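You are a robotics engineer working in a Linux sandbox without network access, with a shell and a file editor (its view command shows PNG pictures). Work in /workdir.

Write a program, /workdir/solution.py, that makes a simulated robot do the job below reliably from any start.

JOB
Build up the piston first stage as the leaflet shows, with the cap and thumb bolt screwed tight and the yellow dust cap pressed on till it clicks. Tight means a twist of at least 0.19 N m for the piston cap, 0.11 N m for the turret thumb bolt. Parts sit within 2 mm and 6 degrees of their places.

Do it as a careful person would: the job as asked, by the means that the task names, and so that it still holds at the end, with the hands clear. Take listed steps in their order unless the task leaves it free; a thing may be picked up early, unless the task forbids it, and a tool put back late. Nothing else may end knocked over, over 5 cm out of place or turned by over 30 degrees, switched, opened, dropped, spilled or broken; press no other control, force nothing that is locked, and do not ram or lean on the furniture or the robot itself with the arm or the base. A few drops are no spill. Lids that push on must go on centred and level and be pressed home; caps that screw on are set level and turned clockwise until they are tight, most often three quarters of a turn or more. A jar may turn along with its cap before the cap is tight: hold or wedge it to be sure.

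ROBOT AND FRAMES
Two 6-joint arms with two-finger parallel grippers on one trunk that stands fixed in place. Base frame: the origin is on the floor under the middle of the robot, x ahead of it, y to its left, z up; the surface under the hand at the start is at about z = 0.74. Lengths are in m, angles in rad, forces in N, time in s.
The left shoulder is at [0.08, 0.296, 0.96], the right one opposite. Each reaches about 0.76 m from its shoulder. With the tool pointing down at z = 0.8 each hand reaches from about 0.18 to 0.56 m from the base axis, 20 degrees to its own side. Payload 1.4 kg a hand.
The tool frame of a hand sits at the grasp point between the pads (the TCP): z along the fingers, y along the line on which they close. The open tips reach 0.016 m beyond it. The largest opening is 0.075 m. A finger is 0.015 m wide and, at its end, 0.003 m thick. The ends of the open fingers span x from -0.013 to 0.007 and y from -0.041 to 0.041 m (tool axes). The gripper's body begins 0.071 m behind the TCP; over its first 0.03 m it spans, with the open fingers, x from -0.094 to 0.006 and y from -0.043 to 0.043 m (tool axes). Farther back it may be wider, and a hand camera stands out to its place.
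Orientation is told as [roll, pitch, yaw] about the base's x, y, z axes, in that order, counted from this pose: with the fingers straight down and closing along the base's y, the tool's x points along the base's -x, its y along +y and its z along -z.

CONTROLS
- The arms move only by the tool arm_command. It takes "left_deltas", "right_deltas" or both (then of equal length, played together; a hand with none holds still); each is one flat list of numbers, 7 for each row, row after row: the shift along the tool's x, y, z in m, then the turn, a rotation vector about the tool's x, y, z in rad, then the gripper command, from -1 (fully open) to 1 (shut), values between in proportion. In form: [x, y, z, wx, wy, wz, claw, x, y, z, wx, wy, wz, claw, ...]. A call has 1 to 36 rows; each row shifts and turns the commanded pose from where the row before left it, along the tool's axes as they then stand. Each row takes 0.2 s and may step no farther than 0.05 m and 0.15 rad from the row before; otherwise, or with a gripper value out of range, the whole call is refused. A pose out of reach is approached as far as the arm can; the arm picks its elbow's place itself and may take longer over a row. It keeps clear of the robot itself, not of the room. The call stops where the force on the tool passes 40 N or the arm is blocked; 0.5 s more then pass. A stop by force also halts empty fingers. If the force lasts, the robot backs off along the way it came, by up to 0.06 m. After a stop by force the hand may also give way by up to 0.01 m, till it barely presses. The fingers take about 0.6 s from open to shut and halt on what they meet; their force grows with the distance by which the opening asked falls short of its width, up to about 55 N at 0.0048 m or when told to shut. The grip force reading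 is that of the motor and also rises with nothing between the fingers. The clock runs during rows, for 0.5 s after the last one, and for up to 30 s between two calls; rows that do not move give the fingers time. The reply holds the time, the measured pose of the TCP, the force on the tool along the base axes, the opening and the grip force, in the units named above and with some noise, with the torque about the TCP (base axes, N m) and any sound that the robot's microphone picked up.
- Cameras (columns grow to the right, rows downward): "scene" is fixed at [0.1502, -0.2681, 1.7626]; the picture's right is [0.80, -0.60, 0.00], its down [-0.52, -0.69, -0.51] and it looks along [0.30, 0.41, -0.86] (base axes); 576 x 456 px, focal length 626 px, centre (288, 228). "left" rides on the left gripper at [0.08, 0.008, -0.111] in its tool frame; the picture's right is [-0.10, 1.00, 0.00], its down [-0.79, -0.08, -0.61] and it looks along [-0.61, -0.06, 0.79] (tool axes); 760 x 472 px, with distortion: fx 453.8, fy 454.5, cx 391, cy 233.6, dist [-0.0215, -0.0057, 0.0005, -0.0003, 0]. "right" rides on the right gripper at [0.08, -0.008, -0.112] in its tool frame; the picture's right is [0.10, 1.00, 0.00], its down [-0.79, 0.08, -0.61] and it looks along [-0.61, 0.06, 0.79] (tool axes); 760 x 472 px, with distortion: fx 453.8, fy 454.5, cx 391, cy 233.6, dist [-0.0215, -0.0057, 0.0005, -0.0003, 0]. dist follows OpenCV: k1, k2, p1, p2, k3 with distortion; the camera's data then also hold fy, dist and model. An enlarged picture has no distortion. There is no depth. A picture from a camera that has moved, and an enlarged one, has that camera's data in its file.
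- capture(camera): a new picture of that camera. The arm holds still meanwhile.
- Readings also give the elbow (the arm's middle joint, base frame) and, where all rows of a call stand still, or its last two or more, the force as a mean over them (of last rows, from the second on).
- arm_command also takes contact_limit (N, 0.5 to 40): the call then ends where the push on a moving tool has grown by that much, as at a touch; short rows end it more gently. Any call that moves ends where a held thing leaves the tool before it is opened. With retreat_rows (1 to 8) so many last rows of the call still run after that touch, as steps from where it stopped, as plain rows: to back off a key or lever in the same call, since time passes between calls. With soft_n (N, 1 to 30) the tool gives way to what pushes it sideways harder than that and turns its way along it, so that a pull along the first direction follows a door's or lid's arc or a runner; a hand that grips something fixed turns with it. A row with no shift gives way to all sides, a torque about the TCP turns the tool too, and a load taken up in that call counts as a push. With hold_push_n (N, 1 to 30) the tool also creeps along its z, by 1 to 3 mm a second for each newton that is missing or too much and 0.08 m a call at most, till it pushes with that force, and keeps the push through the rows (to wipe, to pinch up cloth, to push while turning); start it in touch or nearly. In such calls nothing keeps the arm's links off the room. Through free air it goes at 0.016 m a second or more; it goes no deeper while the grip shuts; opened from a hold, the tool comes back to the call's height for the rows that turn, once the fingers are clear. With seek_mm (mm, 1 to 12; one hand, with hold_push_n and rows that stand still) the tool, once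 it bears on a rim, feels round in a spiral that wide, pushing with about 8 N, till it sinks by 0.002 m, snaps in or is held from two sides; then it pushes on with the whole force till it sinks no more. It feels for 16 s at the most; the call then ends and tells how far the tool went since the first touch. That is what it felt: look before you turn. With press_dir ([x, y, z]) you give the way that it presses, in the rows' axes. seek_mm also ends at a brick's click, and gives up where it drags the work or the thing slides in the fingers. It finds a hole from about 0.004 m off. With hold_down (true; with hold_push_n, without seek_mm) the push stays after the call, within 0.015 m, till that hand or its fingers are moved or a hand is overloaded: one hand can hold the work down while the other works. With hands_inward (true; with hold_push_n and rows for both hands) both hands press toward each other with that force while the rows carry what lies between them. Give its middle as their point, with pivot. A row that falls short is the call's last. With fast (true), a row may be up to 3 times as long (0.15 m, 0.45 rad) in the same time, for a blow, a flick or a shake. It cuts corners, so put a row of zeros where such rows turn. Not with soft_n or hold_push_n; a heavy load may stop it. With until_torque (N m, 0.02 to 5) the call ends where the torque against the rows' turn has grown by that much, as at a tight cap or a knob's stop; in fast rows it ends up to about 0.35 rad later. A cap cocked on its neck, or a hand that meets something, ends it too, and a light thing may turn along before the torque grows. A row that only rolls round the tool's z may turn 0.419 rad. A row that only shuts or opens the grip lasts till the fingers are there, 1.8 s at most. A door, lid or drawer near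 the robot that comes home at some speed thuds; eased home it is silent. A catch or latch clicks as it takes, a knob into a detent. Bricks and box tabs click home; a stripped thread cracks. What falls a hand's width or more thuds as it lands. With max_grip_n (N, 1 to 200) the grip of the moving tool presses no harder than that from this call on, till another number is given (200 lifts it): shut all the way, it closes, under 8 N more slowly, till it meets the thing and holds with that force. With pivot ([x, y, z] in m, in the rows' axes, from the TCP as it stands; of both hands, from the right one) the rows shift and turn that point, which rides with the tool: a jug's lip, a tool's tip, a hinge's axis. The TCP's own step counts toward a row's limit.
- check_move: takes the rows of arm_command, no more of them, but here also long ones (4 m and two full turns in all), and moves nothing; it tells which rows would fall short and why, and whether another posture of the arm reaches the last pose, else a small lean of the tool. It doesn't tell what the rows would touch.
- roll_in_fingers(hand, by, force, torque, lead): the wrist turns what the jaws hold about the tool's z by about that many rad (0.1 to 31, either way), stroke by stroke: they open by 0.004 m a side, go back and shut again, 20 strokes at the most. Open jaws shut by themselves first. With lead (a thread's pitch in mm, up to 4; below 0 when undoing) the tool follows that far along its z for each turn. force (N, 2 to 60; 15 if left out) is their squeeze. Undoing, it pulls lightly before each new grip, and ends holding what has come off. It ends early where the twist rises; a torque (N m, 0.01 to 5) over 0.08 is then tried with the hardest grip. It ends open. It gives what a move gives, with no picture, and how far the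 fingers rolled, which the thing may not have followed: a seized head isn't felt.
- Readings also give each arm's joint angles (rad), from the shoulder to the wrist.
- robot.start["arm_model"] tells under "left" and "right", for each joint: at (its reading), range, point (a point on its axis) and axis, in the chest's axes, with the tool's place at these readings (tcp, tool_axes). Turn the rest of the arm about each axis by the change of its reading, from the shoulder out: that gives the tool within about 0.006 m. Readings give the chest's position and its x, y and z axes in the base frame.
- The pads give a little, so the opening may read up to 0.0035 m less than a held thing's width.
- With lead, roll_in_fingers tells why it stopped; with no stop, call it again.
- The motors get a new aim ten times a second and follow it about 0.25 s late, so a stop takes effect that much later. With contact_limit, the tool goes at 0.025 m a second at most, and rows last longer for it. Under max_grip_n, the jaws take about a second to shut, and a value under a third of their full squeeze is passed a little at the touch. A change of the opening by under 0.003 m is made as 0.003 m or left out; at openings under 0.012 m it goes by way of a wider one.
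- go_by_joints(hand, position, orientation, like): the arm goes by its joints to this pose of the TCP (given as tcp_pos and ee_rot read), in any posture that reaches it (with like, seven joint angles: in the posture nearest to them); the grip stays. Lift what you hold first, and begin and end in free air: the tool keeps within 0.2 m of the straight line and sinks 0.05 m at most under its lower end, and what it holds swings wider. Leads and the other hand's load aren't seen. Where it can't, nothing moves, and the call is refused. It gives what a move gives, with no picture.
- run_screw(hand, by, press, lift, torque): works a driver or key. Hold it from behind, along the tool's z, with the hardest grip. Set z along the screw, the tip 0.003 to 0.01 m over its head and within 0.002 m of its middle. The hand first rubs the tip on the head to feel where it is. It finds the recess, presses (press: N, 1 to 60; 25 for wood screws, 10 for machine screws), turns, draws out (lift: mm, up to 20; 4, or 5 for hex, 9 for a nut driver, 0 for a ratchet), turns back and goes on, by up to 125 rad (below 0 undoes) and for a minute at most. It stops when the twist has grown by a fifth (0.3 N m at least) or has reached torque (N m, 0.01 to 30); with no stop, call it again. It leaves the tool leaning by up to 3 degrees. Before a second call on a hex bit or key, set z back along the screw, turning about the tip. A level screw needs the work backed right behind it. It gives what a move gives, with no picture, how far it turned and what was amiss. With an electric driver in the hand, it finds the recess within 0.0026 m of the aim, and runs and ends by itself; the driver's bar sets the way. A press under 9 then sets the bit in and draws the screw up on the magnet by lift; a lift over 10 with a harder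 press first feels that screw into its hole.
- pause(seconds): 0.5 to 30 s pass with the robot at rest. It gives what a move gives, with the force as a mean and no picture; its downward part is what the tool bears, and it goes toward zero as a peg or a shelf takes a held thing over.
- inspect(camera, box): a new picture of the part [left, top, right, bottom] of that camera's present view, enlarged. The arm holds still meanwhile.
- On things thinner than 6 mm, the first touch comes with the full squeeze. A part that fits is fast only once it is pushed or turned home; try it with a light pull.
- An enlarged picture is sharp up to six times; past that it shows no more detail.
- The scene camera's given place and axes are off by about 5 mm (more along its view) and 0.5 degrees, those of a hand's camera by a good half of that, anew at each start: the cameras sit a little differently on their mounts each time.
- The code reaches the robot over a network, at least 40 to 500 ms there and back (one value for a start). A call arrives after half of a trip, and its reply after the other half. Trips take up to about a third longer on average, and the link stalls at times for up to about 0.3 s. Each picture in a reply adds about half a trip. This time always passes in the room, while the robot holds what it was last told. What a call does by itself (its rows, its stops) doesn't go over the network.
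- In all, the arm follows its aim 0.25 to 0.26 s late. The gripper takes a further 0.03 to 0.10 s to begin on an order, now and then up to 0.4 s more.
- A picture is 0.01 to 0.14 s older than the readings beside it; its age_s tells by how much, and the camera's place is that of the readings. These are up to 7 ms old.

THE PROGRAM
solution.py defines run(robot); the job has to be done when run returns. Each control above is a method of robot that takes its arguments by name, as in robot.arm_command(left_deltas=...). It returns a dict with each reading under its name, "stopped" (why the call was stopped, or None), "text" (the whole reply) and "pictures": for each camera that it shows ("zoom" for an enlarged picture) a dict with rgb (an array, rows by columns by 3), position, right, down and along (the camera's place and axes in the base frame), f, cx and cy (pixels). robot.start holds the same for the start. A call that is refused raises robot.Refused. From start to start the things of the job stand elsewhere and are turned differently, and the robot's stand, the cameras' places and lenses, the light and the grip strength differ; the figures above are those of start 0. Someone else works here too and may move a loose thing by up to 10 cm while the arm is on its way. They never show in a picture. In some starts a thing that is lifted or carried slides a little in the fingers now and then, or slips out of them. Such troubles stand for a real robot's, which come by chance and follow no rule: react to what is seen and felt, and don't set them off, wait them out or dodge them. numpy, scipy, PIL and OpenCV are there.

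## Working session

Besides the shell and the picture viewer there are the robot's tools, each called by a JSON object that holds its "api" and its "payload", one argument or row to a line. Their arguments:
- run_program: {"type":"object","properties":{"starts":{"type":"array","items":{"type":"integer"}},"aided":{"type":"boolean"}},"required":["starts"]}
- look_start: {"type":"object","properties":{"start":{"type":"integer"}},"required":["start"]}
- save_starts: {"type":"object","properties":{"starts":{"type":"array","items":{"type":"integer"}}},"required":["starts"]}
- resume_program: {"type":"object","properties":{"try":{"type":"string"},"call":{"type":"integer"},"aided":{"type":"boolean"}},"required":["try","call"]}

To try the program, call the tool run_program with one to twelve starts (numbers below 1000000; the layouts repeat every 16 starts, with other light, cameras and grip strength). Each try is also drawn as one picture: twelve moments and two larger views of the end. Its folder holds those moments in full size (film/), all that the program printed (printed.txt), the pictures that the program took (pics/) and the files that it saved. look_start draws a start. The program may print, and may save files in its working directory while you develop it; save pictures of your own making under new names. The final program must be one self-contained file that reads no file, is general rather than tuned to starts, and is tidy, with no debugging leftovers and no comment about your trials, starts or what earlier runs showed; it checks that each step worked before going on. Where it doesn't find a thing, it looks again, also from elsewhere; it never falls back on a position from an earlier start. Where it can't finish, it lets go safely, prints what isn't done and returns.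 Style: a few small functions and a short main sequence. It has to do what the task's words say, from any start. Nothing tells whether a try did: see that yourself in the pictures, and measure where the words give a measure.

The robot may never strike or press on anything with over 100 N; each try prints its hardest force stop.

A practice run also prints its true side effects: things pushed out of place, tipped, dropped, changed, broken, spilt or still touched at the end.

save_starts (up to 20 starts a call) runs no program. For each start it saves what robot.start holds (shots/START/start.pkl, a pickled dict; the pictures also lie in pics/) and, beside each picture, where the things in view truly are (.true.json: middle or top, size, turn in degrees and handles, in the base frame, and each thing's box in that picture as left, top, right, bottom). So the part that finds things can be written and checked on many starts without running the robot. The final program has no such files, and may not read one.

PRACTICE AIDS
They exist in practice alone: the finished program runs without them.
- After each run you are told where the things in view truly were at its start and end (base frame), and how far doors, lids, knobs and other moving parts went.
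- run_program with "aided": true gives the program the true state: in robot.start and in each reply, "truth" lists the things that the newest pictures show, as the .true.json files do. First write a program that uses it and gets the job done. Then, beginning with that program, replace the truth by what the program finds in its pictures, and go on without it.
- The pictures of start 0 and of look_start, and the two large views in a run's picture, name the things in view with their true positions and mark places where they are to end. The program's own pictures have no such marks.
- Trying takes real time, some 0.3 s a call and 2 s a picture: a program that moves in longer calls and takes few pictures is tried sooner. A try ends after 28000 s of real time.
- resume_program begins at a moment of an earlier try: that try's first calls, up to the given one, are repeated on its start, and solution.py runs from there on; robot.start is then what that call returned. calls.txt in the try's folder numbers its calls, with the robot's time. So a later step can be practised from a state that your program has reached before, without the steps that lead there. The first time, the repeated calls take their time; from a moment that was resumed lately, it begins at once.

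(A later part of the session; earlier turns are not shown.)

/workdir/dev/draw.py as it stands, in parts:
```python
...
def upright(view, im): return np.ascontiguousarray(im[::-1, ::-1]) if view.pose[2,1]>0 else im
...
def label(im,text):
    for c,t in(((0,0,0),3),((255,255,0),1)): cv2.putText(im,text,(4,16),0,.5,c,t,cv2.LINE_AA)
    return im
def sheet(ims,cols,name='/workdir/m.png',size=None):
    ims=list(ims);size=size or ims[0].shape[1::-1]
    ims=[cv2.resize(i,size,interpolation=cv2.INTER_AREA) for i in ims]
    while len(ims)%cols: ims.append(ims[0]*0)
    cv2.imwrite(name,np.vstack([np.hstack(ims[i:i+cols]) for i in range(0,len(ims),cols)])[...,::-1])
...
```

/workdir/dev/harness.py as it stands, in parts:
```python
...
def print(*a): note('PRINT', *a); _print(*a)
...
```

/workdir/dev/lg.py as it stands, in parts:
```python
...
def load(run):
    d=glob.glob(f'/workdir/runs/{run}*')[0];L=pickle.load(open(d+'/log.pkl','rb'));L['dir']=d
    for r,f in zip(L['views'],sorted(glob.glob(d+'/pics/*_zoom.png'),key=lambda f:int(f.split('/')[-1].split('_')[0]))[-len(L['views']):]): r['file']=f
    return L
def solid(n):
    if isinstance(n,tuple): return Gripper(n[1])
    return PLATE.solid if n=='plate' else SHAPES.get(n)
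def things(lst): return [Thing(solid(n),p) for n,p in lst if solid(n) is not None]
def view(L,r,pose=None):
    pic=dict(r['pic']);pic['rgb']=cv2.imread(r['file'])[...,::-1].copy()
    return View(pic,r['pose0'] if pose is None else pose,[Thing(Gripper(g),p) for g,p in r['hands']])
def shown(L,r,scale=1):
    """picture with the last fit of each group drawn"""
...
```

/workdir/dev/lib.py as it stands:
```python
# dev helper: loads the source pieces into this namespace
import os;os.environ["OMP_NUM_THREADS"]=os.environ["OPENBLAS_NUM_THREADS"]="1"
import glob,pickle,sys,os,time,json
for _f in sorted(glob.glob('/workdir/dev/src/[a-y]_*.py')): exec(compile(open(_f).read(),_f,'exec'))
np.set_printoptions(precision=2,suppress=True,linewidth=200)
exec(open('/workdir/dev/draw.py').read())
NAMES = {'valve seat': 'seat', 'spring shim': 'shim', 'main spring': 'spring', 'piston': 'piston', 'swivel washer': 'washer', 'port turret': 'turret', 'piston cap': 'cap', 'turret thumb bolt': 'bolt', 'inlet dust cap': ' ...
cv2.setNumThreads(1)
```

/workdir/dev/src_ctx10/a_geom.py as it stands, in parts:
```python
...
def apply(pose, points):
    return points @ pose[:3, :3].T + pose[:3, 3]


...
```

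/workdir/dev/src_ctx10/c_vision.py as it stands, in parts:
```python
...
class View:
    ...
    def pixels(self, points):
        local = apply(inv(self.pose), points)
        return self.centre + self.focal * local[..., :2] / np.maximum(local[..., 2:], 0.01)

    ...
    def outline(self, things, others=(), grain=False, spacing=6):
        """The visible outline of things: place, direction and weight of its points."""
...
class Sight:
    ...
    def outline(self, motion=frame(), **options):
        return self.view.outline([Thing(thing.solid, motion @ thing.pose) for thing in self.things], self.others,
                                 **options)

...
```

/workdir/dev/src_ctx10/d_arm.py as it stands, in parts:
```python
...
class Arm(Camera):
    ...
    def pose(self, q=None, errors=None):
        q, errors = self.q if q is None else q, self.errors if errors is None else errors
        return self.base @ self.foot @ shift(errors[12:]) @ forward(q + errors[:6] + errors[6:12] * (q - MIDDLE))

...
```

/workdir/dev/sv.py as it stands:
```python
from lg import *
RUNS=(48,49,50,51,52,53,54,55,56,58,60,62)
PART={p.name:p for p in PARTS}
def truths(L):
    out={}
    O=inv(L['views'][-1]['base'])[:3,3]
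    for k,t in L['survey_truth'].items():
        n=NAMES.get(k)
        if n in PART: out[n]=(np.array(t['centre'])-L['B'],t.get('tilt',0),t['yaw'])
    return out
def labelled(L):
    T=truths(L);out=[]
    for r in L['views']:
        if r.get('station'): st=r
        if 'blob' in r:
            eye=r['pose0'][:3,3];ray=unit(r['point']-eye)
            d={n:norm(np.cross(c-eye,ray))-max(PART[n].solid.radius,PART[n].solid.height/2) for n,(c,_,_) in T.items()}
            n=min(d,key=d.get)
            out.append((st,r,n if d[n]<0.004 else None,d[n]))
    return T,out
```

```bash
cd /workdir; cat > dev/t59.py <<'E'
from lg import *
def raw(L,n,crop=1.0):
    r=[r for r in L['views'] if r['n']==n][0];v=view(L,r);im=(255*(v.rgb/255.)**.75).astype(np.uint8)
    return label(upright(v,im),'%s %d'%(L['dir'][-2:],n))
if __name__=='__main__':
    ims=[]
    for a in sys.argv[2:]:
        run,ns=a.split(':');L=load(run);ims+=[raw(L,int(n)) for n in ns.split(',')]
    cols=int(sys.argv[1]);sheet(ims,cols,size=(1824//cols,1134//cols))
E
python3 dev/t59.py 4 022_start82:110,146 022_start84:176,191 022_start94:184,231 022_start81:470,507 022_start83:507,555 022_start93:381,418 022_start95:380,421; python3 - <<'E'
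import pickle
for s in (80,82,84,94,81,83,93,95):
    L=pickle.load(open(f'/workdir/runs/022_start{s}/log.pkl','rb'));nm='spring shim' if s in (80,82,84,94) else 'swivel washer'
    t=[t for c in L['calls'] for t in c['reply'].get('truth',[]) or [] if t['name']==nm][-1]
    print(s,{k:v for k,v in t.items() if k not in('name','box')})
E
```

```text
80 {'centre': [0.44, 0.258, 0.762], 'size': [0.029, 0.029, 0.003], 'yaw': -96.0, 'tilt': 45, 'foot_top_z': [0.748, 0.777]}
82 {'centre': [0.337, 0.155, 0.762], 'size': [0.029, 0.029, 0.003], 'yaw': -104.0, 'tilt': 44, 'foot_top_z': [0.747, 0.777]}
84 {'centre': [0.341, 0.156, 0.762], 'size': [0.029, 0.029, 0.003], 'yaw': -97.0, 'tilt': 43, 'foot_top_z': [0.747, 0.777]}
94 {'centre': [0.288, 0.114, 0.762], 'size': [0.029, 0.029, 0.003], 'yaw': -75.0, 'tilt': 45, 'foot_top_z': [0.747, 0.778]}
81 {'centre': [0.29, -0.202, 0.762], 'size': [0.034, 0.034, 0.003], 'yaw': -87.0, 'tilt': 37, 'foot_top_z': [0.748, 0.776]}
83 {'centre': [0.43, -0.11, 0.763], 'size': [0.034, 0.034, 0.003], 'yaw': -89.0, 'tilt': 39, 'foot_top_z': [0.75, 0.776]}
93 {'centre': [0.333, -0.109, 0.763], 'size': [0.034, 0.034, 0.003], 'yaw': -95.0, 'tilt': 39, 'foot_top_z': [0.747, 0.779]}
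95 {'centre': [0.388, -0.153, 0.763], 'size': [0.034, 0.034, 0.003], 'yaw': -87.0, 'tilt': 39, 'foot_top_z': [0.748, 0.777]}
```

View /workdir/m.png

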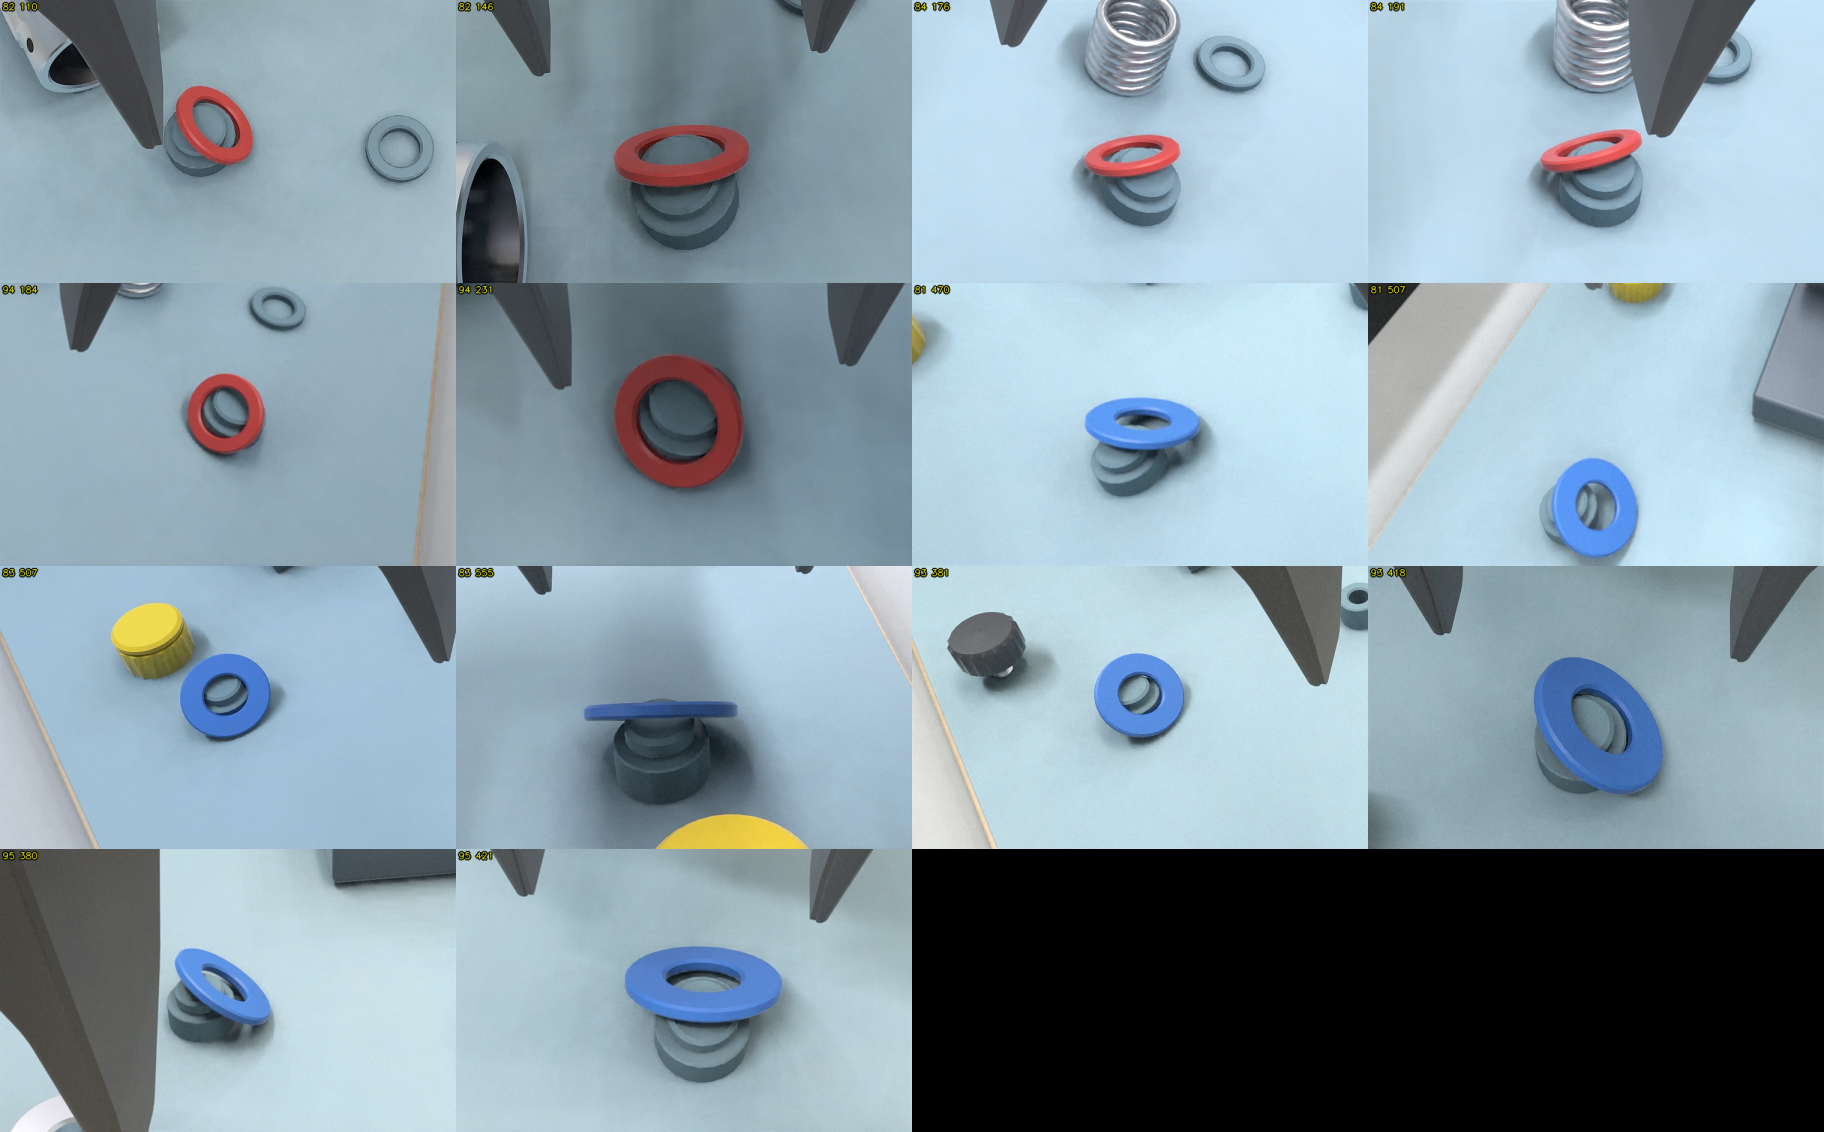

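```bash
cd /workdir; cat > dev/t60.py <<'E'
# outline of a run: troubles, plans and what followed
import sys,glob,re
for d in sorted(glob.glob(f'/workdir/runs/{sys.argv[1]}*')):
    out=[];last=''
    for l in open(d+'/log.txt'):
        m=re.match(r'\[(\d+) (\d+)s\] (.*)',l)
        if not m: continue
        b=m[3].strip();w=b.split()
        if not w: continue
        if w[0]=='plan': out.append('%s:%s%s%s'%(w[1][:3],w[2][0],w[4],'' if w[-1]=='None' else '>'))
        elif w[0]=='PRINT' and 'forced' not in b: out.append('<%s %s>'%(m[1],b[6:].replace('trying again: ','').replace('; the commanded pose is now the measured one','')[-44:]))
        elif w[0]=='FORCED': out.append('DROP')
        elif w[0]=='CHECKPOINT': out.append('#%s'%m[2])
        elif w[0]=='TROUBLE': out.append('{%s %s}'%(m[1],b[8:50]))
        elif w[0]=='screw' and w[2]=='False': out.append('{%s screw False}'%m[1])
        elif w[0]=='press' and w[1]=='False': out.append('{%s press False}'%m[1])
        elif w[0]=='survey' and len(w)>2 and w[2]!='[]': out.append('(miss %s)'%''.join(w[2:]))
    print(d[-2:],' '.join(out))
E
python3 dev/t60.py 022; python3 dev/t55.py 022 | cut -c1-220
```

```text
80 #103 cap:l-90> sea:l-30 #215 shi:l-23 DROP (miss ['shim']) (miss ['shim']) <228 the shim is nowhere to be seen> <230 ing, piston, cap, washer, turret, bolt, dust>
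81 #94 cap:l112> <62  5 (left hand): the held thing left the tool> cap:l90> sea:r-15 #290 shi:r-7 #345 spr:r-0 DROP spr:r-23 #473 pis:r15 <239 4 (right hand): the held thing left the tool> pis:r-60 <266 the right hand is held up> pis:r45 #709 cap:r45 #994 was:r-15 DROP was:r-23 <519 the washer is not where it was> (miss ['washer']) (miss ['washer']) <638 the washer is nowhere to be seen> <640 not done: washer, turret, bolt, dust>
82 #76 sea:l-15 #138 shi:l7 DROP shi:l-30 <146 the shim is not where it was> (miss ['shim']) (miss ['shim']) <250 the shim is nowhere to be seen> <252 ing, piston, cap, washer, turret, bolt, dust>
83 #150 cap:l45> sea:l-38 DROP sea:l-38 #306 shi:l-30 #357 spr:r-105> spr:r-75 #451 pis:l-30 #507 cap:l-30 <298 the cap is not where it was> cap:l-30 <336 the left hand is held up> cap:l-52 #900 was:l-30 DROP was:l-60 <555 the washer is not where it was> was:l-60 <606 the washer is not where it was> (miss ['washer']) (miss ['washer']) <716 the washer is nowhere to be seen> <718 not done: washer, turret, bolt, dust>
84 #110 cap:l90> DROP cap:r-90> sea:l-23 #282 shi:l-23 DROP (miss ['shim']) (miss ['shim']) <290 the shim is nowhere to be seen> <292 ing, piston, cap, washer, turret, bolt, dust>
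85 #66 cap:l98> sea:l-7 #164 shi:l-0 #199 spr:l-7 #235 pis:l-15 <164  5 (left hand): the held thing left the tool> pis:l15 #339 cap:l-60 #598 was:l-15 DROP was:l-7 #687 tur:l-15 DROP tur:l15 #784 bol:l-30 DROP bol:r-30 #1124 dus:r-52> <685 1 (right hand): the held thing left the tool> dus:r-158> dus:l75 <715 the dust lies at another angle> dus:l75 #1302 <767 all parts are mounted>
87 #86 sea:l-30 #153 shi:r-15 DROP shi:l15 #252 spr:l-30 DROP spr:r-38 #330 pis:l-30 #385 cap:l-68 #616 was:r-15 #653 tur:r-15 #718 bol:r-15 <445 the bolt is not where it was> bol:r128> bol:r-68 #1082 dus:r23 DROP dus:r23 #1210 <712 all parts are mounted>
89 #70 sea:l-23 #154 shi:l-23 #199 spr:l-30 #251 pis:l-30 #298 cap:l52 DROP cap:l52 #588 was:l-30 DROP was:l-30 #679 tur:r-45 #724 bol:l-38 DROP bol:l45 #1100 dus:r-52 #1200 <720 all parts are mounted>
91 #76 cap:l90> sea:l-38 #181 shi:l-38 DROP shi:r-38 #256 spr:l-38 DROP spr:l-30 #359 pis:l-38 #409 cap:l-60 #678 was:r-30 #735 tur:r-38 DROP tur:r-38 #841 bol:r-38 #1153 dus:r30 #1245 <801 all parts are mounted>
93 #89 cap:l-90> sea:l7 #173 shi:l7 #226 spr:l-15 #278 pis:l-15 DROP pis:r-23 #364 cap:l-60 #609 was:l-15 DROP was:r-23 <418 the washer is not where it was> was:l-38 <469 the washer is not where it was> (miss ['washer']) (miss ['washer']) <579 the washer is nowhere to be seen> <581 not done: washer, turret, bolt, dust>
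94 #189 sea:r-0 <91 the seat is not where it was> sea:l7 DROP sea:r-23 #312 shi:r-0 DROP shi:l30 <231 the shim lies at another angle> shi:r-30 <236 the shim is not where it was> (miss ['shim']) (miss ['shim']) <358 the shim is nowhere to be seen> <360 ing, piston, cap, washer, turret, bolt, dust>
95 #81 sea:l-30 #138 shi:l-23 #172 spr:r-23 DROP spr:l-30 #264 pis:l-30 #313 cap:l60 DROP cap:l52 #568 was:r-30 DROP was:r-30 <421 the washer is not where it was> was:r-38 <471 the washer is not where it was> (miss ['washer']) (miss ['washer']) <582 the washer is nowhere to be seen> <584 not done: washer, turret, bolt, dust>
seat    watches [5, 5, 4, 7, 6, 5, 5, 11, 6, 5, 6, 5] sc [0.22 0.3  0.54] |err|95 [1.4  0.85 1.21] t 110
        seen 17 inf 7 levels [68.95 69.4  72.69] sc [0.3  0.35 0.37 0.4 ] missed sc [0.   0.   0.   0.26 0.   0.   0.  ]
shim    watches [4, 3, 4, 5, 4, 3, 6, 3] sc [0.44 0.47 0.52] |err|95 [0.69 0.5  0.74] t 56
        seen 24 inf 16 levels [77.28 77.43 78.17] sc [0.36 0.37 0.37 0.38] missed sc [0.1  0.   0.1  0.12 0.13 0.13 0.08 0.14]
spring  watches [3, 4, 3, 3, 4, 6, 4, 5] sc [0.38 0.39 0.44] |err|95 [1.48 0.8  0.7 ] t 79
        seen 8 inf 0 levels [80.61 80.77 81.81] sc [0.34 0.37 0.4  0.43] missed sc []
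piston  watches [10, 5, 7, 5, 5, 6, 5, 5] sc [0.44 0.51 0.64] |err|95 [1.03 0.9  2.82] t 85
        seen 8 inf 0 levels [73.75 73.84 74.05] sc [0.62 0.64 0.66 0.68] missed sc []
cap     watches [7, 5, 7, 5, 5, 8, 6, 5] sc [0.37 0.52 0.64] |err|95 [0.9  1.06 0.9 ] t 278
        seen 16 inf 0 levels [68.38 70.44 72.17] sc [0.52 0.52 0.54 0.54] missed sc []
washer  watches [6, 5, 6, 6] sc [0.48 0.53 0.56] |err|95 [0.69 0.5  0.69] t 68
        seen 20 inf 16 levels [124.46 124.55 124.65] sc [0.41 0.41 0.45 0.51] missed sc [0.05 0.   0.23 0.07 0.12 0.   0.12 0.11]
turret  watches [5, 7, 4, 9] sc [0.56 0.56 0.58] |err|95 [0.88 0.4  0.7 ] t 78
        seen 4 inf 0 levels [128.07 128.22 128.42] sc [0.44 0.52 0.59 0.59] missed sc []
bolt    watches [9, 8, 9, 5] sc [0.46 0.48 0.59] |err|95 [1.25 0.8  0.6 ] t 348
        seen 8 inf 0 levels [138.05 141.31 144.41] sc [0.51 0.53 0.56 0.58] missed sc []
dust    watches [5, 4, 5, 5] sc [0.45 0.54 0.59] |err|95 [0.94 0.72 0.71] t 124
        seen 8 inf 0 levels [39.03 39.71 41.24] sc [0.61 0.64 0.65 0.66] missed sc []
bore [0.81, 0.88, 0.87, 0.8, 0.84, 0.86, 0.86, 0.82, 0.85, 0.87, 0.86, 0.85]
sight [0.42 0.45 0.46 0.48 0.48 0.49 0.52 0.52] setup [103.0, 94.0, 76.0, 150.0, 110.0, 66.0, 86.0, 70.0, 76.0, 89.0, 189.0, 81.0]
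```

```bash
cd /workdir; awk -F'[][ ]' '$2>=236 && $2<=275' runs/022_start81/log.txt | cut -c1-175; echo; awk -F'[][ ]' '$2>=296 && $2<=345' runs/022_start83/log.txt | grep -v "station\|recognise [^c]" | cut -c1-175
```

```text
[237 499s] pick gap 32.20 of 32.90
[238 501s]   ! stopped in row 4 (right hand): the held thing left the tool; the commanded pose is now the measured one
[239 502s] PRINT trying again: stopped in row 4 (right hand): the held thing left the tool; the commanded pose is now the measured one
[241 506s] put_away right
[242 510s] station left [0.   0.24 0.  ] ['piston']
[244 514s] station right [ 0.   -0.24  0.  ] ['piston']
[246 514s]   recognise piston 0.46 [-127. -140.   12.] [ 0.42 -0.85  0.31] err [-2.8 -1.9 -0.1]
[246 514s] survey missing []
[246 514s] plan piston right lean -60 w 33 cost 1.47 None
[251 531s]   recognise piston 0.49 [-124. -138.    8.] [ 0.43 -0.86  0.28] err [-0.5  0.2 -3.8]
[252 536s]   settle 1 [-1.17  0.93 -0.44] sag [  1.  -5. -10.   2.   1.   2.]
[253 536s]   recognise piston 0.53 [-125. -137.   10.] [ 0.43 -0.85  0.3 ] err [-1.3  0.8 -2.4]
[254 539s]   creep [  2.46   1.49 -11.31] went [  4.04   0.05 -11.06]
[256 543s] pick gap 31.80 of 32.90
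[260 555s] watch xyz [ -1.92  -0.74 119.39] tilt [-0.35 -0.26] load [40.54 -0.14 29.78] -59 sc [0.4  0.44] err [-1.1  2.2 -1.1]
[263 565s]   settle 3 [ 0.27 -0.31  2.74] sag [ 1. -3. -9. -1.  3.  4.]
[265 565s] watch xyz [-0.16 -0.72 94.63] tilt [-0.04 -0.86] load [40.18 -0.18 30.03] -58 sc [0.57] err [-0.2 -0.1  0.1]
[266 569s]   settle 1 [ 7.55  3.45 16.44] sag [0. 0. 0. 0. 0. 0.]
[266 569s] PRINT trying again: the right hand is held up
[272 589s]   settle 1 [-2.79  0.12 -1.27] sag [-1.  1. -3. -1.  2.  2.]

[297 532s]   settle 6 [ -2.6  -10.02  -5.01] sag [ -4.  32.  13. -23.  27.  -9.]
[298 532s]   recognise cap -0.02 [-47. 238.  42.] [-0. -0.  1.] err [ 5.3 -7.6 -0.1]
[298 532s] PRINT trying again: the cap is not where it was
[301 534s]   recognise cap 0.45 [-54. 247.  42.] [-0.  0.  1.] err [-3.9  0.5  0.5]
[306 544s]   recognise cap 0.47 [-55. 245.  42.] [0. 0. 1.] err [-4.8 -0.8  0.6]
[307 544s]   recognise cap 0.46 [-55. 245.  41.] [0. 0. 1.] err [-4.9 -1.   0. ]
[312 557s]   recognise cap 0.39 [-54. 245.  43.] [-0.   -0.01  1.  ] err [-3.6 -1.2  1.6]
[317 568s]   recognise cap 0.44 [-53. 246.  42.] [-0.  0.  1.] err [-3.2 -0.2  0.6]
[318 568s]   recognise cap 0.44 [-53. 246.  42.] [-0.  0.  1.] err [-3.4 -0.1  1. ]
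[323 581s]   recognise cap 0.45 [-52. 245.  41.] [-0.   -0.01  1.  ] err [-2.5 -0.6  0.3]
[324 581s]   recognise cap 0.44 [-53. 246.  41.] [ 0.   -0.01  1.  ] err [-2.6 -0.3 -0. ]
[325 581s]   recognise cap -0.09 [ -9. 314.  20.] [ 0.42  0.91 -0.  ] err [ 41.   67.9 -21. ]
[330 598s]   recognise cap 0.51 [-53. 246.  42.] [-0.   -0.01  1.  ] err [-3.1 -0.5  0.7]
[330 598s] survey missing []
[330 598s] plan cap left lean -30 w 43 cost 0.46 None
[335 612s]   recognise cap 0.46 [-53. 246.  40.] [-0. -0.  1.] err [-2.9  0.1 -1.2]
[336 616s]   settle 1 [ -7.45   1.32 -17.11] sag [0. 0. 0. 0. 0. 0.]
[336 616s] PRINT trying again: the left hand is held up
[336 616s] plan cap left lean -52 w 43 cost 0.48 None
[339 621s]   recognise cap 0.23 [-53. 246.  39.] [-0. -0.  1.] err [-2.6 -0.3 -2. ]
[340 625s]   settle 1 [-1.34 -0.51 -1.58] sag [-0. -2.  0. -2.  2.  1.]
[341 625s]   recognise cap 0.38 [-53. 243.  39.] [-0.   -0.01  1.  ] err [-2.9 -3.  -2.1]
[344 632s]   settle 3 [-0.28 -0.11 -1.35] sag [ 1. -4. -4.  2.  0.  0.]
[345 634s]   creep [  0.05   0.05 -12.65] went [ -1.38  -0.21 -12.4 ]
```

```bash
cd /workdir; cat dev/t56.py; python3 dev/t56.py 022_start81 right 260 267;python3 dev/t56.py 022_start83 left 284 298; python3 dev/t56.py 022_start83 left 333 340; awk -F'[][ ]' '$2>=280 && $2<=297' runs/022_start83/log.txt | cut -c1-175; python3 dev/t59.py 3 022_start83:289,290,291,298,335 022_start81:264,265
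```

```text
from lg import *
L=load(sys.argv[1]);h=sys.argv[2];foot=shift([0.06,0.3*(1 if h=='left' else -1),0.96])
a,b=int(sys.argv[3]),int(sys.argv[4])
r0=[r for r in L['views'] if r['n']<=a and r['eye']==h][-1];cmd=forward(r0['aim']);q0=r0['q']
for c in L['calls'][r0['n']:b]:
    r=c['reply'];D=c['kw'].get(h+'_deltas')
    if not D: continue
    for row in np.reshape(D,(-1,7)): cmd=cmd@frame(rot(row[3:6]),row[:3])
    q=backward(inv(foot)@frame(Rotation.from_euler('xyz',r[h+'_ee_rot']).as_matrix()@DOWN,r[h+'_tcp_pos']))
    print(c['n'],len(D)//7,'q-q0',np.round((q-q0)*1000).astype(int),'aim-q',np.round((backward(cmd)-q)*1000).astype(int),'F',r[h+'_wrist_force'])
print(q0)
261 6 q-q0 [   5   72   48 -118  -10   -9] aim-q [ -7  10  -3 -11   2   2] F [-0.4, -1.0, 0.3]
262 6 q-q0 [  -1   79   39 -106   -2    3] aim-q [ -2   4   3 -20  -3  -6] F [-1.9, 0.5, -0.6]
263 6 q-q0 [   0   71   37 -100    0    4] aim-q [ -2  12   6 -28  -5  -8] F [-0.1, -1.4, -0.1]
266 6 q-q0 [   8   60   14 -106   -2   12] aim-q [ -1  30  23 -14 -17 -10] F [-1.4, 0.1, 4.0]
267 2 q-q0 [  8  14 -24 -19 -17  11] aim-q [ -1 -14 -14 -11  -2  -9] F [0.1, 1.1, -2.6]
[0.29 0.12 2.22 0.14 0.85 0.67]
284 1 q-q0 [ 1  0 -1 -6 -2 -1] aim-q [ -2   7   9 -17  -4  -4] F [0.5, -0.5, 0.8]
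285 3 q-q0 [  0 -28 -79  79  -1  -1] aim-q [ -2 -10 -32  28  -5  -4] F [0.9, -0.1, -0.6]
289 1 q-q0 [  0 -29 -92  93  -1  -1] aim-q [ -2 -10 -19  14  -5  -4] F [-1.6, 1.0, -1.0]
290 15 q-q0 [  547  -281   623   -98  -442 -1015] aim-q [  2  10  21 -26  -7  -2] F [0.6, -0.8, 0.4]
292 6 q-q0 [  565  -246   635  -160  -445 -1022] aim-q [ -7  39  28 -37 -11 -11] F [-0.1, 2.9, 8.8]
293 6 q-q0 [  565  -245   640  -164  -464 -1018] aim-q [ -9  50  31 -41   7 -16] F [-1.2, 2.0, 9.9]
294 6 q-q0 [  564  -247   646  -172  -471 -1015] aim-q [-10  59  29 -39  18 -21] F [-1.4, 1.5, 10.6]
295 6 q-q0 [  567  -243   642  -168  -473 -1020] aim-q [-14  63  34 -45  26 -19] F [-3.6, 2.2, 13.1]
296 6 q-q0 [  565  -240   632  -158  -459 -1018] aim-q [-14  65  46 -57  17 -22] F [-1.4, 2.9, 14.4]
297 6 q-q0 [  551  -207   668  -204  -486 -1019] aim-q [ -1  38  15 -16  46 -23] F [0.6, 0.7, 1.3]
[-0.53  0.81  1.15  0.65 -0.03  0.04]
333 1 q-q0 [ 0 -1  2  1  1 -2] aim-q [  4 -14  14   4 -12  -6] F [1.7, -1.0, 0.1]
334 21 q-q0 [  265   451  -137  -489  -536 -1752] aim-q [  5  14   7 -11  -8  -9] F [0.5, -0.1, 1.3]
336 6 q-q0 [  268   508   -99  -581  -545 -1758] aim-q [ -2  14   7 -13  -5  -5] F [-0.1, -0.4, 1.5]
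337 1 q-q0 [  268   509  -100  -578  -546 -1759] aim-q [ -3  13   8 -16  -3  -4] F [-0.5, 0.3, -0.1]
338 16 q-q0 [  389   263   248 -1096  -809 -1412] aim-q [  2  11  22 -30  -5   7] F [0.3, 0.4, 1.7]
340 6 q-q0 [  386   345   281 -1215  -807 -1416] aim-q [ -5   9  14 -17  -6  -6] F [1.2, 0.3, 0.4]
[-0.24  0.11  1.93  1.03  0.09  0.75]
[280 500s] watch xyz [-0.51 -0.41 78.96] tilt [ 0.14 -0.29] load [21.86  0.49 45.01] -8 sc [0.66] err [-0.5 -0.5  0.5]
[281 503s]   creep [-0.   -0.   -4.96] went [ 0.15 -0.17 -5.29]
[283 503s] watch xyz [-0.07 -0.67 73.94] tilt [-0.02 -0.19] load [22.01  0.57 44.77] -8 sc [0.73] err [-0.1  0.3  0.4]
[286 507s] seen_at_place piston right 73.84 sc 0.75 true [ 0.  -1.  73.5]
[286 507s] CHECKPOINT piston
[286 507s] plan cap left lean -30 w 43 cost 0.27 None
[291 518s]   recognise cap 0.47 [-51. 246.  40.] [-0. -0.  1.] err [-2.2  0.3 -0.9]
[297 532s]   settle 6 [ -2.6  -10.02  -5.01] sag [ -4.  32.  13. -23.  27.  -9.]Traceback (most recent call last):
  File "/workdir/dev/t59.py", line 8, in <module>
    run,ns=a.split(':');L=load(run);ims+=[raw(L,int(n)) for n in ns.split(',')]
                                          ~~~^^^^^^^^^^
  File "/workdir/dev/t59.py", line 3, in raw
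    r=[r for r in L['views'] if r['n']==n][0];v=view(L,r);im=(255*(v.rgb/255.)**.75).astype(np.uint8)
      ~~~~~~~~~~~~~~~~~~~~~~~~~~~~~~~~~~~~^^^
IndexError: list index out of range
```

```bash
cd /workdir; cat > dev/t61.py <<'E'
import sys,glob,re,numpy as np
np.set_printoptions(precision=1,suppress=True,linewidth=200)
S=[];M=[];N=[];W=[]
for d in sorted(glob.glob(f'/workdir/runs/{sys.argv[1]}*')):
    for l in open(d+'/log.txt'):
        if 'settle' in l and 'sag' in l:
            v=[float(x) for x in re.findall(r'-?\d+\.?\d*',l.split('settle')[1])];N.append(v[0]);M.append(v[1:4]);S.append(v[4:]);W.append(d[-2:]+l.split()[0])
S,M,N=map(np.array,(S,M,N))
print(len(S),'iterations',np.bincount(N.astype(int)))
for p in (50,90,99,100): print(p,np.percentile(abs(S),p,axis=0),np.percentile(np.linalg.norm(M,axis=1),p))
print([(w,n,m.round(1).tolist(),int(abs(s).max())) for w,n,m,s in zip(W,N,M,S) if np.linalg.norm(m)>4.5 or (n==6)])
E
python3 dev/t61.py 022; python3 dev/t59.py 2 022_start83:291,298,335 022_start81:264
```

```text
368 iterations [  0 179  55  55  41  26  12]
50 [1. 2. 8. 4. 2. 1.] 1.158749245440088
90 [ 2.  5. 13.  9.  4.  3.] 2.387689855639058
99 [ 3.   7.  17.  13.3  8.   7. ] 4.375557838854636
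100 [ 4. 32. 18. 23. 27.  9.] 18.70820675532532
[('81[266', np.float64(1.0), [7.6, 3.4, 16.4], 0), ('83[190', np.float64(6.0), [0.1, -0.1, 1.6], 8), ('83[297', np.float64(6.0), [-2.6, -10.0, -5.0], 32), ('83[336', np.float64(1.0), [-7.4, 1.3, -17.1], 0), ('87[134', np.float64(6.0), [0.7, 0.3, 0.9], 10), ('89[683', np.float64(6.0), [0.5, 2.1, 1.5], 3), ('89[711', np.float64(6.0), [-1.0, -1.3, 0.2], 3), ('91[87', np.float64(6.0), [-0.4, -0.4, -0.5], 11), ('91[156', np.float64(6.0), [0.7, -0.3, 0.6], 9), ('91[219', np.float64(6.0), [-0.3, -1.8, 2.8], 14), ('91[227', np.float64(6.0), [-1.3, 0.6, -3.8], 9), ('91[320', np.float64(6.0), [0.8, -1.6, -0.1], 6), ('93[164', np.float64(6.0), [1.3, -0.8, 0.4], 11), ('94[170', np.float64(6.0), [1.8, -0.4, -0.3], 11)]
```

View /workdir/m.png

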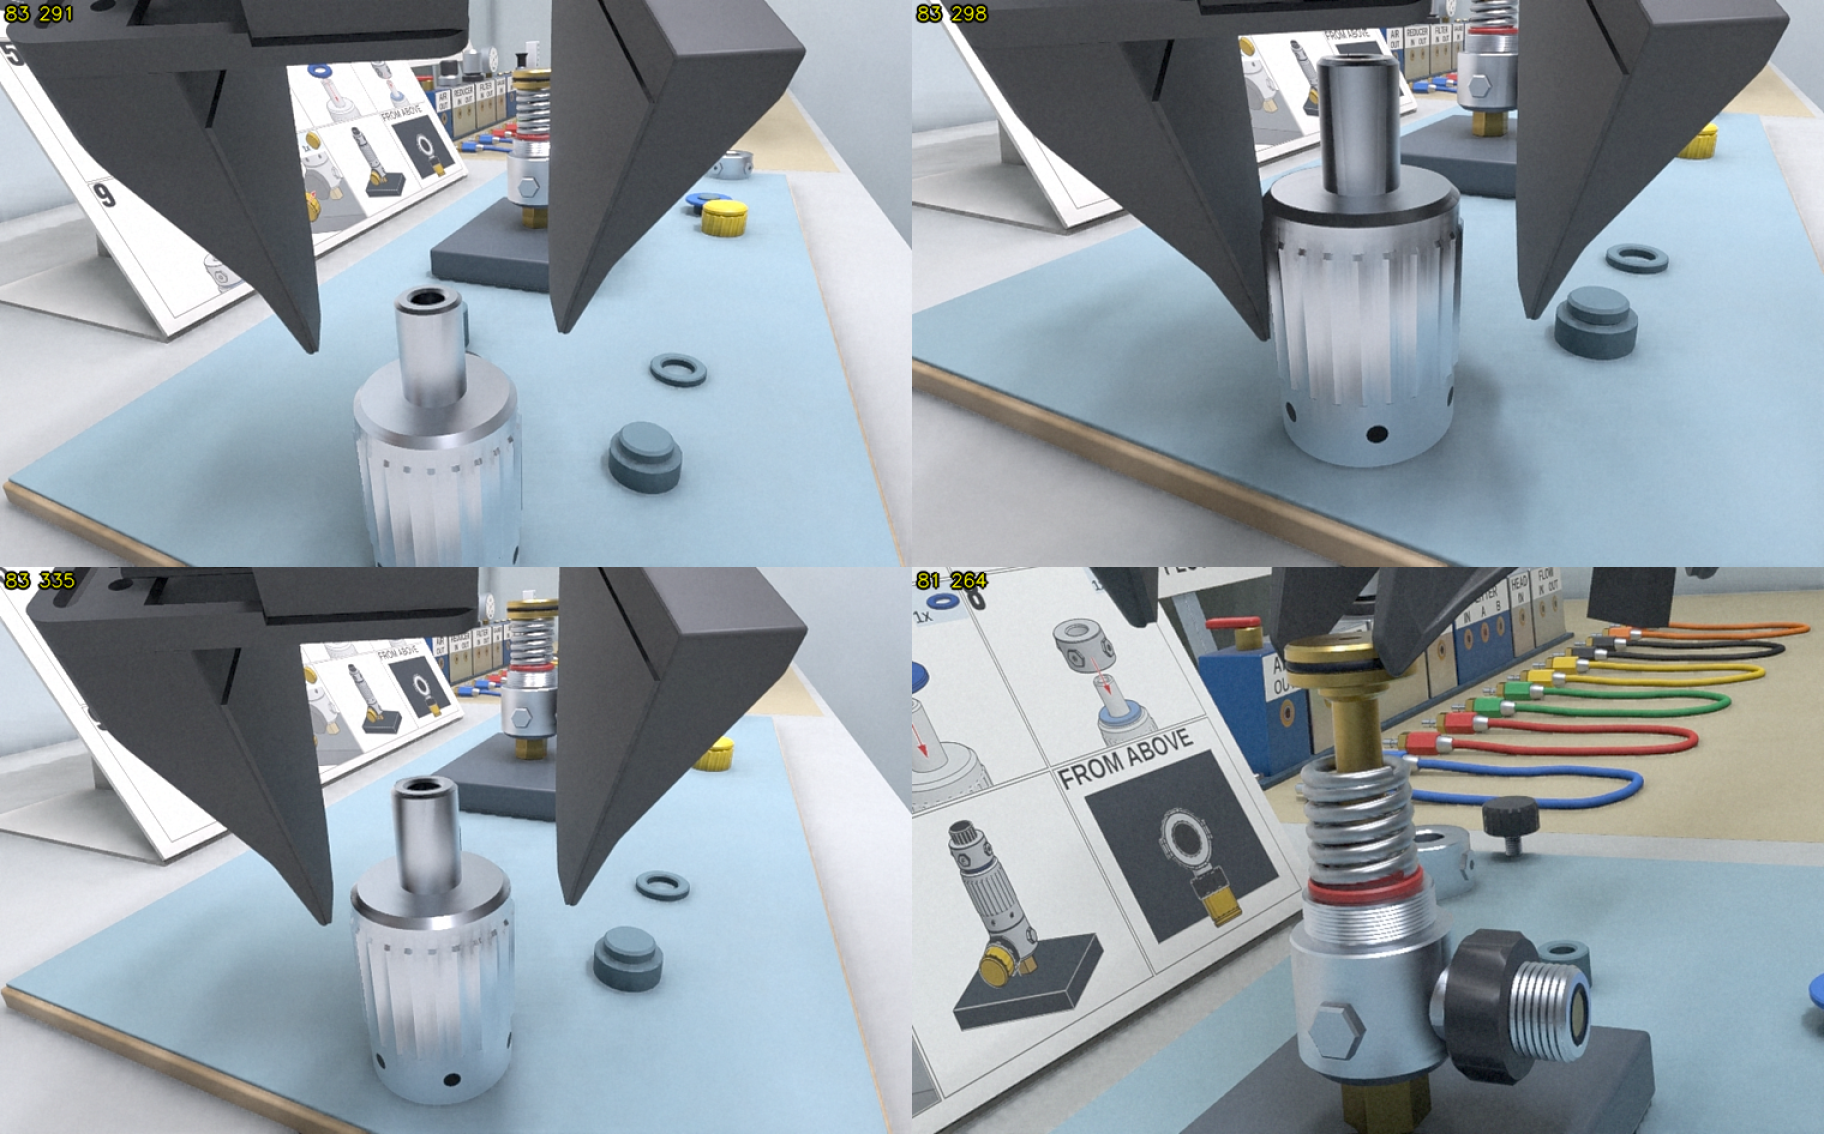

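```bash
cd /workdir; cat > dev/t62.py <<'E'
from lg import *
L=load('022_start83');ims=[]
for n in (291,298,335,341):
    r=[r for r in L['views'] if r['n']==n][0];v=view(L,r);im=shown(L,r) if 0 else (255*(v.rgb/255.)**.75).astype(np.uint8)
    hand=v.hands[0];cap=things(r['fits'][-1]['things'])[0];hs=v.hands;v.hands=[]
    for g in ([hand],[cap]):
        for a,b in v.pixels(v.outline(g)[:,:3]): cv2.circle(im,(int(a),int(b)),1,(0,255,0),-1)
    print(n,'cap axis in tool frame',(apply(inv(hand.pose),apply(cap.pose,0.045*Z))*1000),'gap',hand.solid.gap,'tool y',hand.pose[:3,1],'tcp',hand.pose[:3,3]*1000)
    ims.append(label(upright(v,im),str(n)))
sheet(ims,2,size=(760,472))
for c in L['calls'][289:298]:
    r=c['reply']
    if 'left_tcp_pos' in r: print(c['n'],r['left_tcp_pos'],r['left_wrist_force'],r['left_wrist_torque'],r['left_grip_width'])
E
python3 dev/t62.py
```

```text
291 cap axis in tool frame [21.34  2.07 30.91] gap 0.0605 tool y [0.87 0.5  0.01] tcp [-51.86 242.47  81.53]
298 cap axis in tool frame [-1.52  7.36  2.1 ] gap 0.0605 tool y [ 0.87  0.49 -0.02] tcp [-54.28 236.92  46.99]
335 cap axis in tool frame [ 4.35  4.39 18.81] gap 0.0605 tool y [ 0.88  0.48 -0.  ] tcp [-59.08 248.26  62.48]
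341 cap axis in tool frame [11.54 -0.69 14.92] gap 0.0605 tool y [ 0.72  0.69 -0.  ] tcp [-55.76 246.92  61.12]
290 [0.4802, 0.2647, 0.8338] [0.6, -0.8, 0.4] [-0.03, 0.08, 0.03] 0.0605
292 [0.4867, 0.272, 0.8197] [-0.1, 2.9, 8.8] [-0.05, 0.24, -0.07] 0.0605
293 [0.4857, 0.2688, 0.8192] [-1.2, 2.0, 9.9] [-0.08, 0.32, -0.11] 0.0605
294 [0.4852, 0.2673, 0.8187] [-1.4, 1.5, 10.6] [-0.15, 0.32, -0.02] 0.0605
295 [0.4855, 0.2684, 0.8182] [-3.6, 2.2, 13.1] [-0.16, 0.35, -0.07] 0.0605
296 [0.4862, 0.2698, 0.8183] [-1.4, 2.9, 14.4] [-0.19, 0.39, -0.03] 0.0605
297 [0.478, 0.2592, 0.7994] [0.6, 0.7, 1.3] [-0.12, 0.1, 0.04] 0.0605
```

View /workdir/m.png

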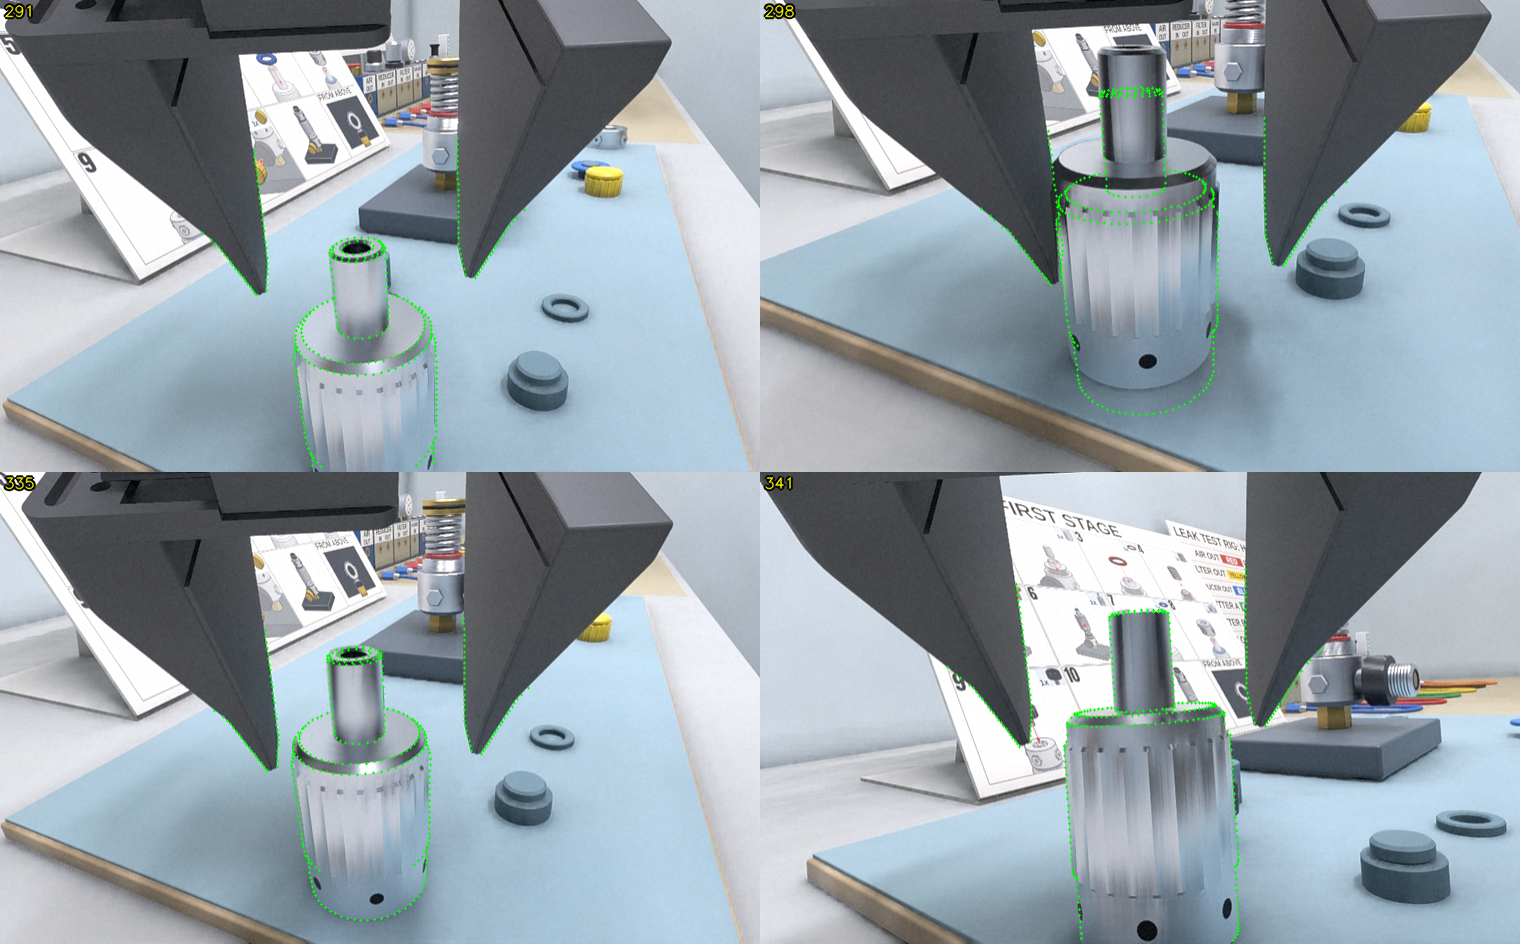

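```bash
cd /workdir; cat > dev/t63.py <<'E'
from lg import *
import re
D=[]
for d in sorted(glob.glob('/workdir/runs/022_*')):
    L=load(d.split('/')[-1]);C={c['n']:c for c in L['calls']}
    for l in L['notes']:
        m=re.match(r'\[(\d+) \d+s\]   settle (\d) \[(.*?)\]',l)
        if not m: continue
        n,k=int(m[1]),int(m[2]);h='left' if 'left_deltas' in C[n]['kw'] else 'right';fin=np.array([float(x) for x in m[3].split()])
        if k: D.append((norm((np.array(C[n-k+1]['reply'][h+'_tcp_pos'])-C[n]['reply'][h+'_tcp_pos'])*1000+fin),d[-2:],n))
D.sort();print(np.percentile([x[0] for x in D],[50,90,99]),[(round(a,1),b,c) for a,b,c in D[-8:]])
L=load('022_start80');ims=[]
for r in L['views']:
    if r.get('station') and 125<r['n']<166 and r['eye']=='left':
        v=view(L,r);p=v.pixels(np.array([-.09,.188,.011]))
        if (p>0).all() and (p<v.size).all():
            im=cv2.getRectSubPix(v.rgb,(110,70),tuple(map(float,p)));ims.append(label(cv2.resize(im,(440,280)),str(r['n'])))
sheet(ims,4,size=(440,280))
E
python3 dev/t63.py; cat dev/t42.py; cat dev/t38.py | head -40
```

```text
[1.68 3.54 9.3 ] [(np.float64(5.4), '87', 464), (np.float64(5.5), '83', 91), (np.float64(5.5), '91', 231), (np.float64(5.7), '93', 213), (np.float64(16.7), '83', 297), (np.float64(17.7), '81', 298), (np.float64(18.4), '81', 266), (np.float64(18.7), '83', 336)]
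exec(open('t38.py').read().split('for p in PARTS')[0].replace("print('skipped'","('skipped'"))
ims=[];Ls={}
for d in D:
    if (not d['ok'] and d['score']>.22) or (d['ok'] and d['score']<.3):
        L=Ls.get(d['s']) or load(f'020_start{d["s"]}');Ls[d['s']]=L
        v=view(L,[r for r in L['views'] if r['n']==d['n']][0])
        ims.append(crop(v,[Thing(PART[d['part']].solid,d['pose'])],W=225,H=200,text='%d:%d %s %s %.2f'%(d['s'],d['n'],d['part'],'T' if d['ok'] else 'F',d['score'])))
sheet(ims,8)
from sv import *
D=[d for f in glob.glob('/tmp/sw_*.pkl') for d in pickle.load(open(f,'rb'))]
print('skipped',[(d['s'],d['label'],round(float(d['blob'])*1000)) for d in D if d['part'] is None])
D=[d for d in D if d['part']]
for d in D:
    p=PART[d['part']];tilt=np.degrees(np.arccos(np.clip(d['pose'][2,2],-1,1)))
    dt=min(abs(tilt-d['tilt']),abs(180-tilt-d['tilt']) if p.two_ended else 999)
    d['ok']=norm(d['err'][:2])<0.014 and dt<20;d['near']=norm(d['err'][:2])<0.03
for p in PARTS:
    for name,sel in (('true',lambda d:d['ok']),('wrongpose',lambda d:not d['ok'] and d['near'] and d['score']>.15),('false',lambda d:not d['near'] and d['score']>.15)):
        A=[d for d in D if d['part']==p.name and sel(d)]
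        if A: print('%-7s%-10s%3d'%(p.name,name,len(A)),np.percentile([d['score'] for d in A],[0,15,50,85,100]))
# replay
for s in RUNS:
    found={};h={}
    for n in sorted({d['n'] for d in D if d['s']==s}):
        A=[d for d in D if d['s']==s and d['n']==n and d['part'] not in found and d['label'] not in found]
        if not A: continue
        b=max(A,key=lambda d:d['score'])
        if b['score']>h.get(b['part'],dict(score=0))['score']: h[b['part']]=b
        if b['score']>SURE: found[b['part']]=b
    print(s,[(p.name,'none' if p.name not in h else ('%.2f'%h[p.name]['score'],h[p.name]['ok'],h[p.name]['n'])) for p in PARTS if p.name not in found or not found[p.name]['ok']])
```

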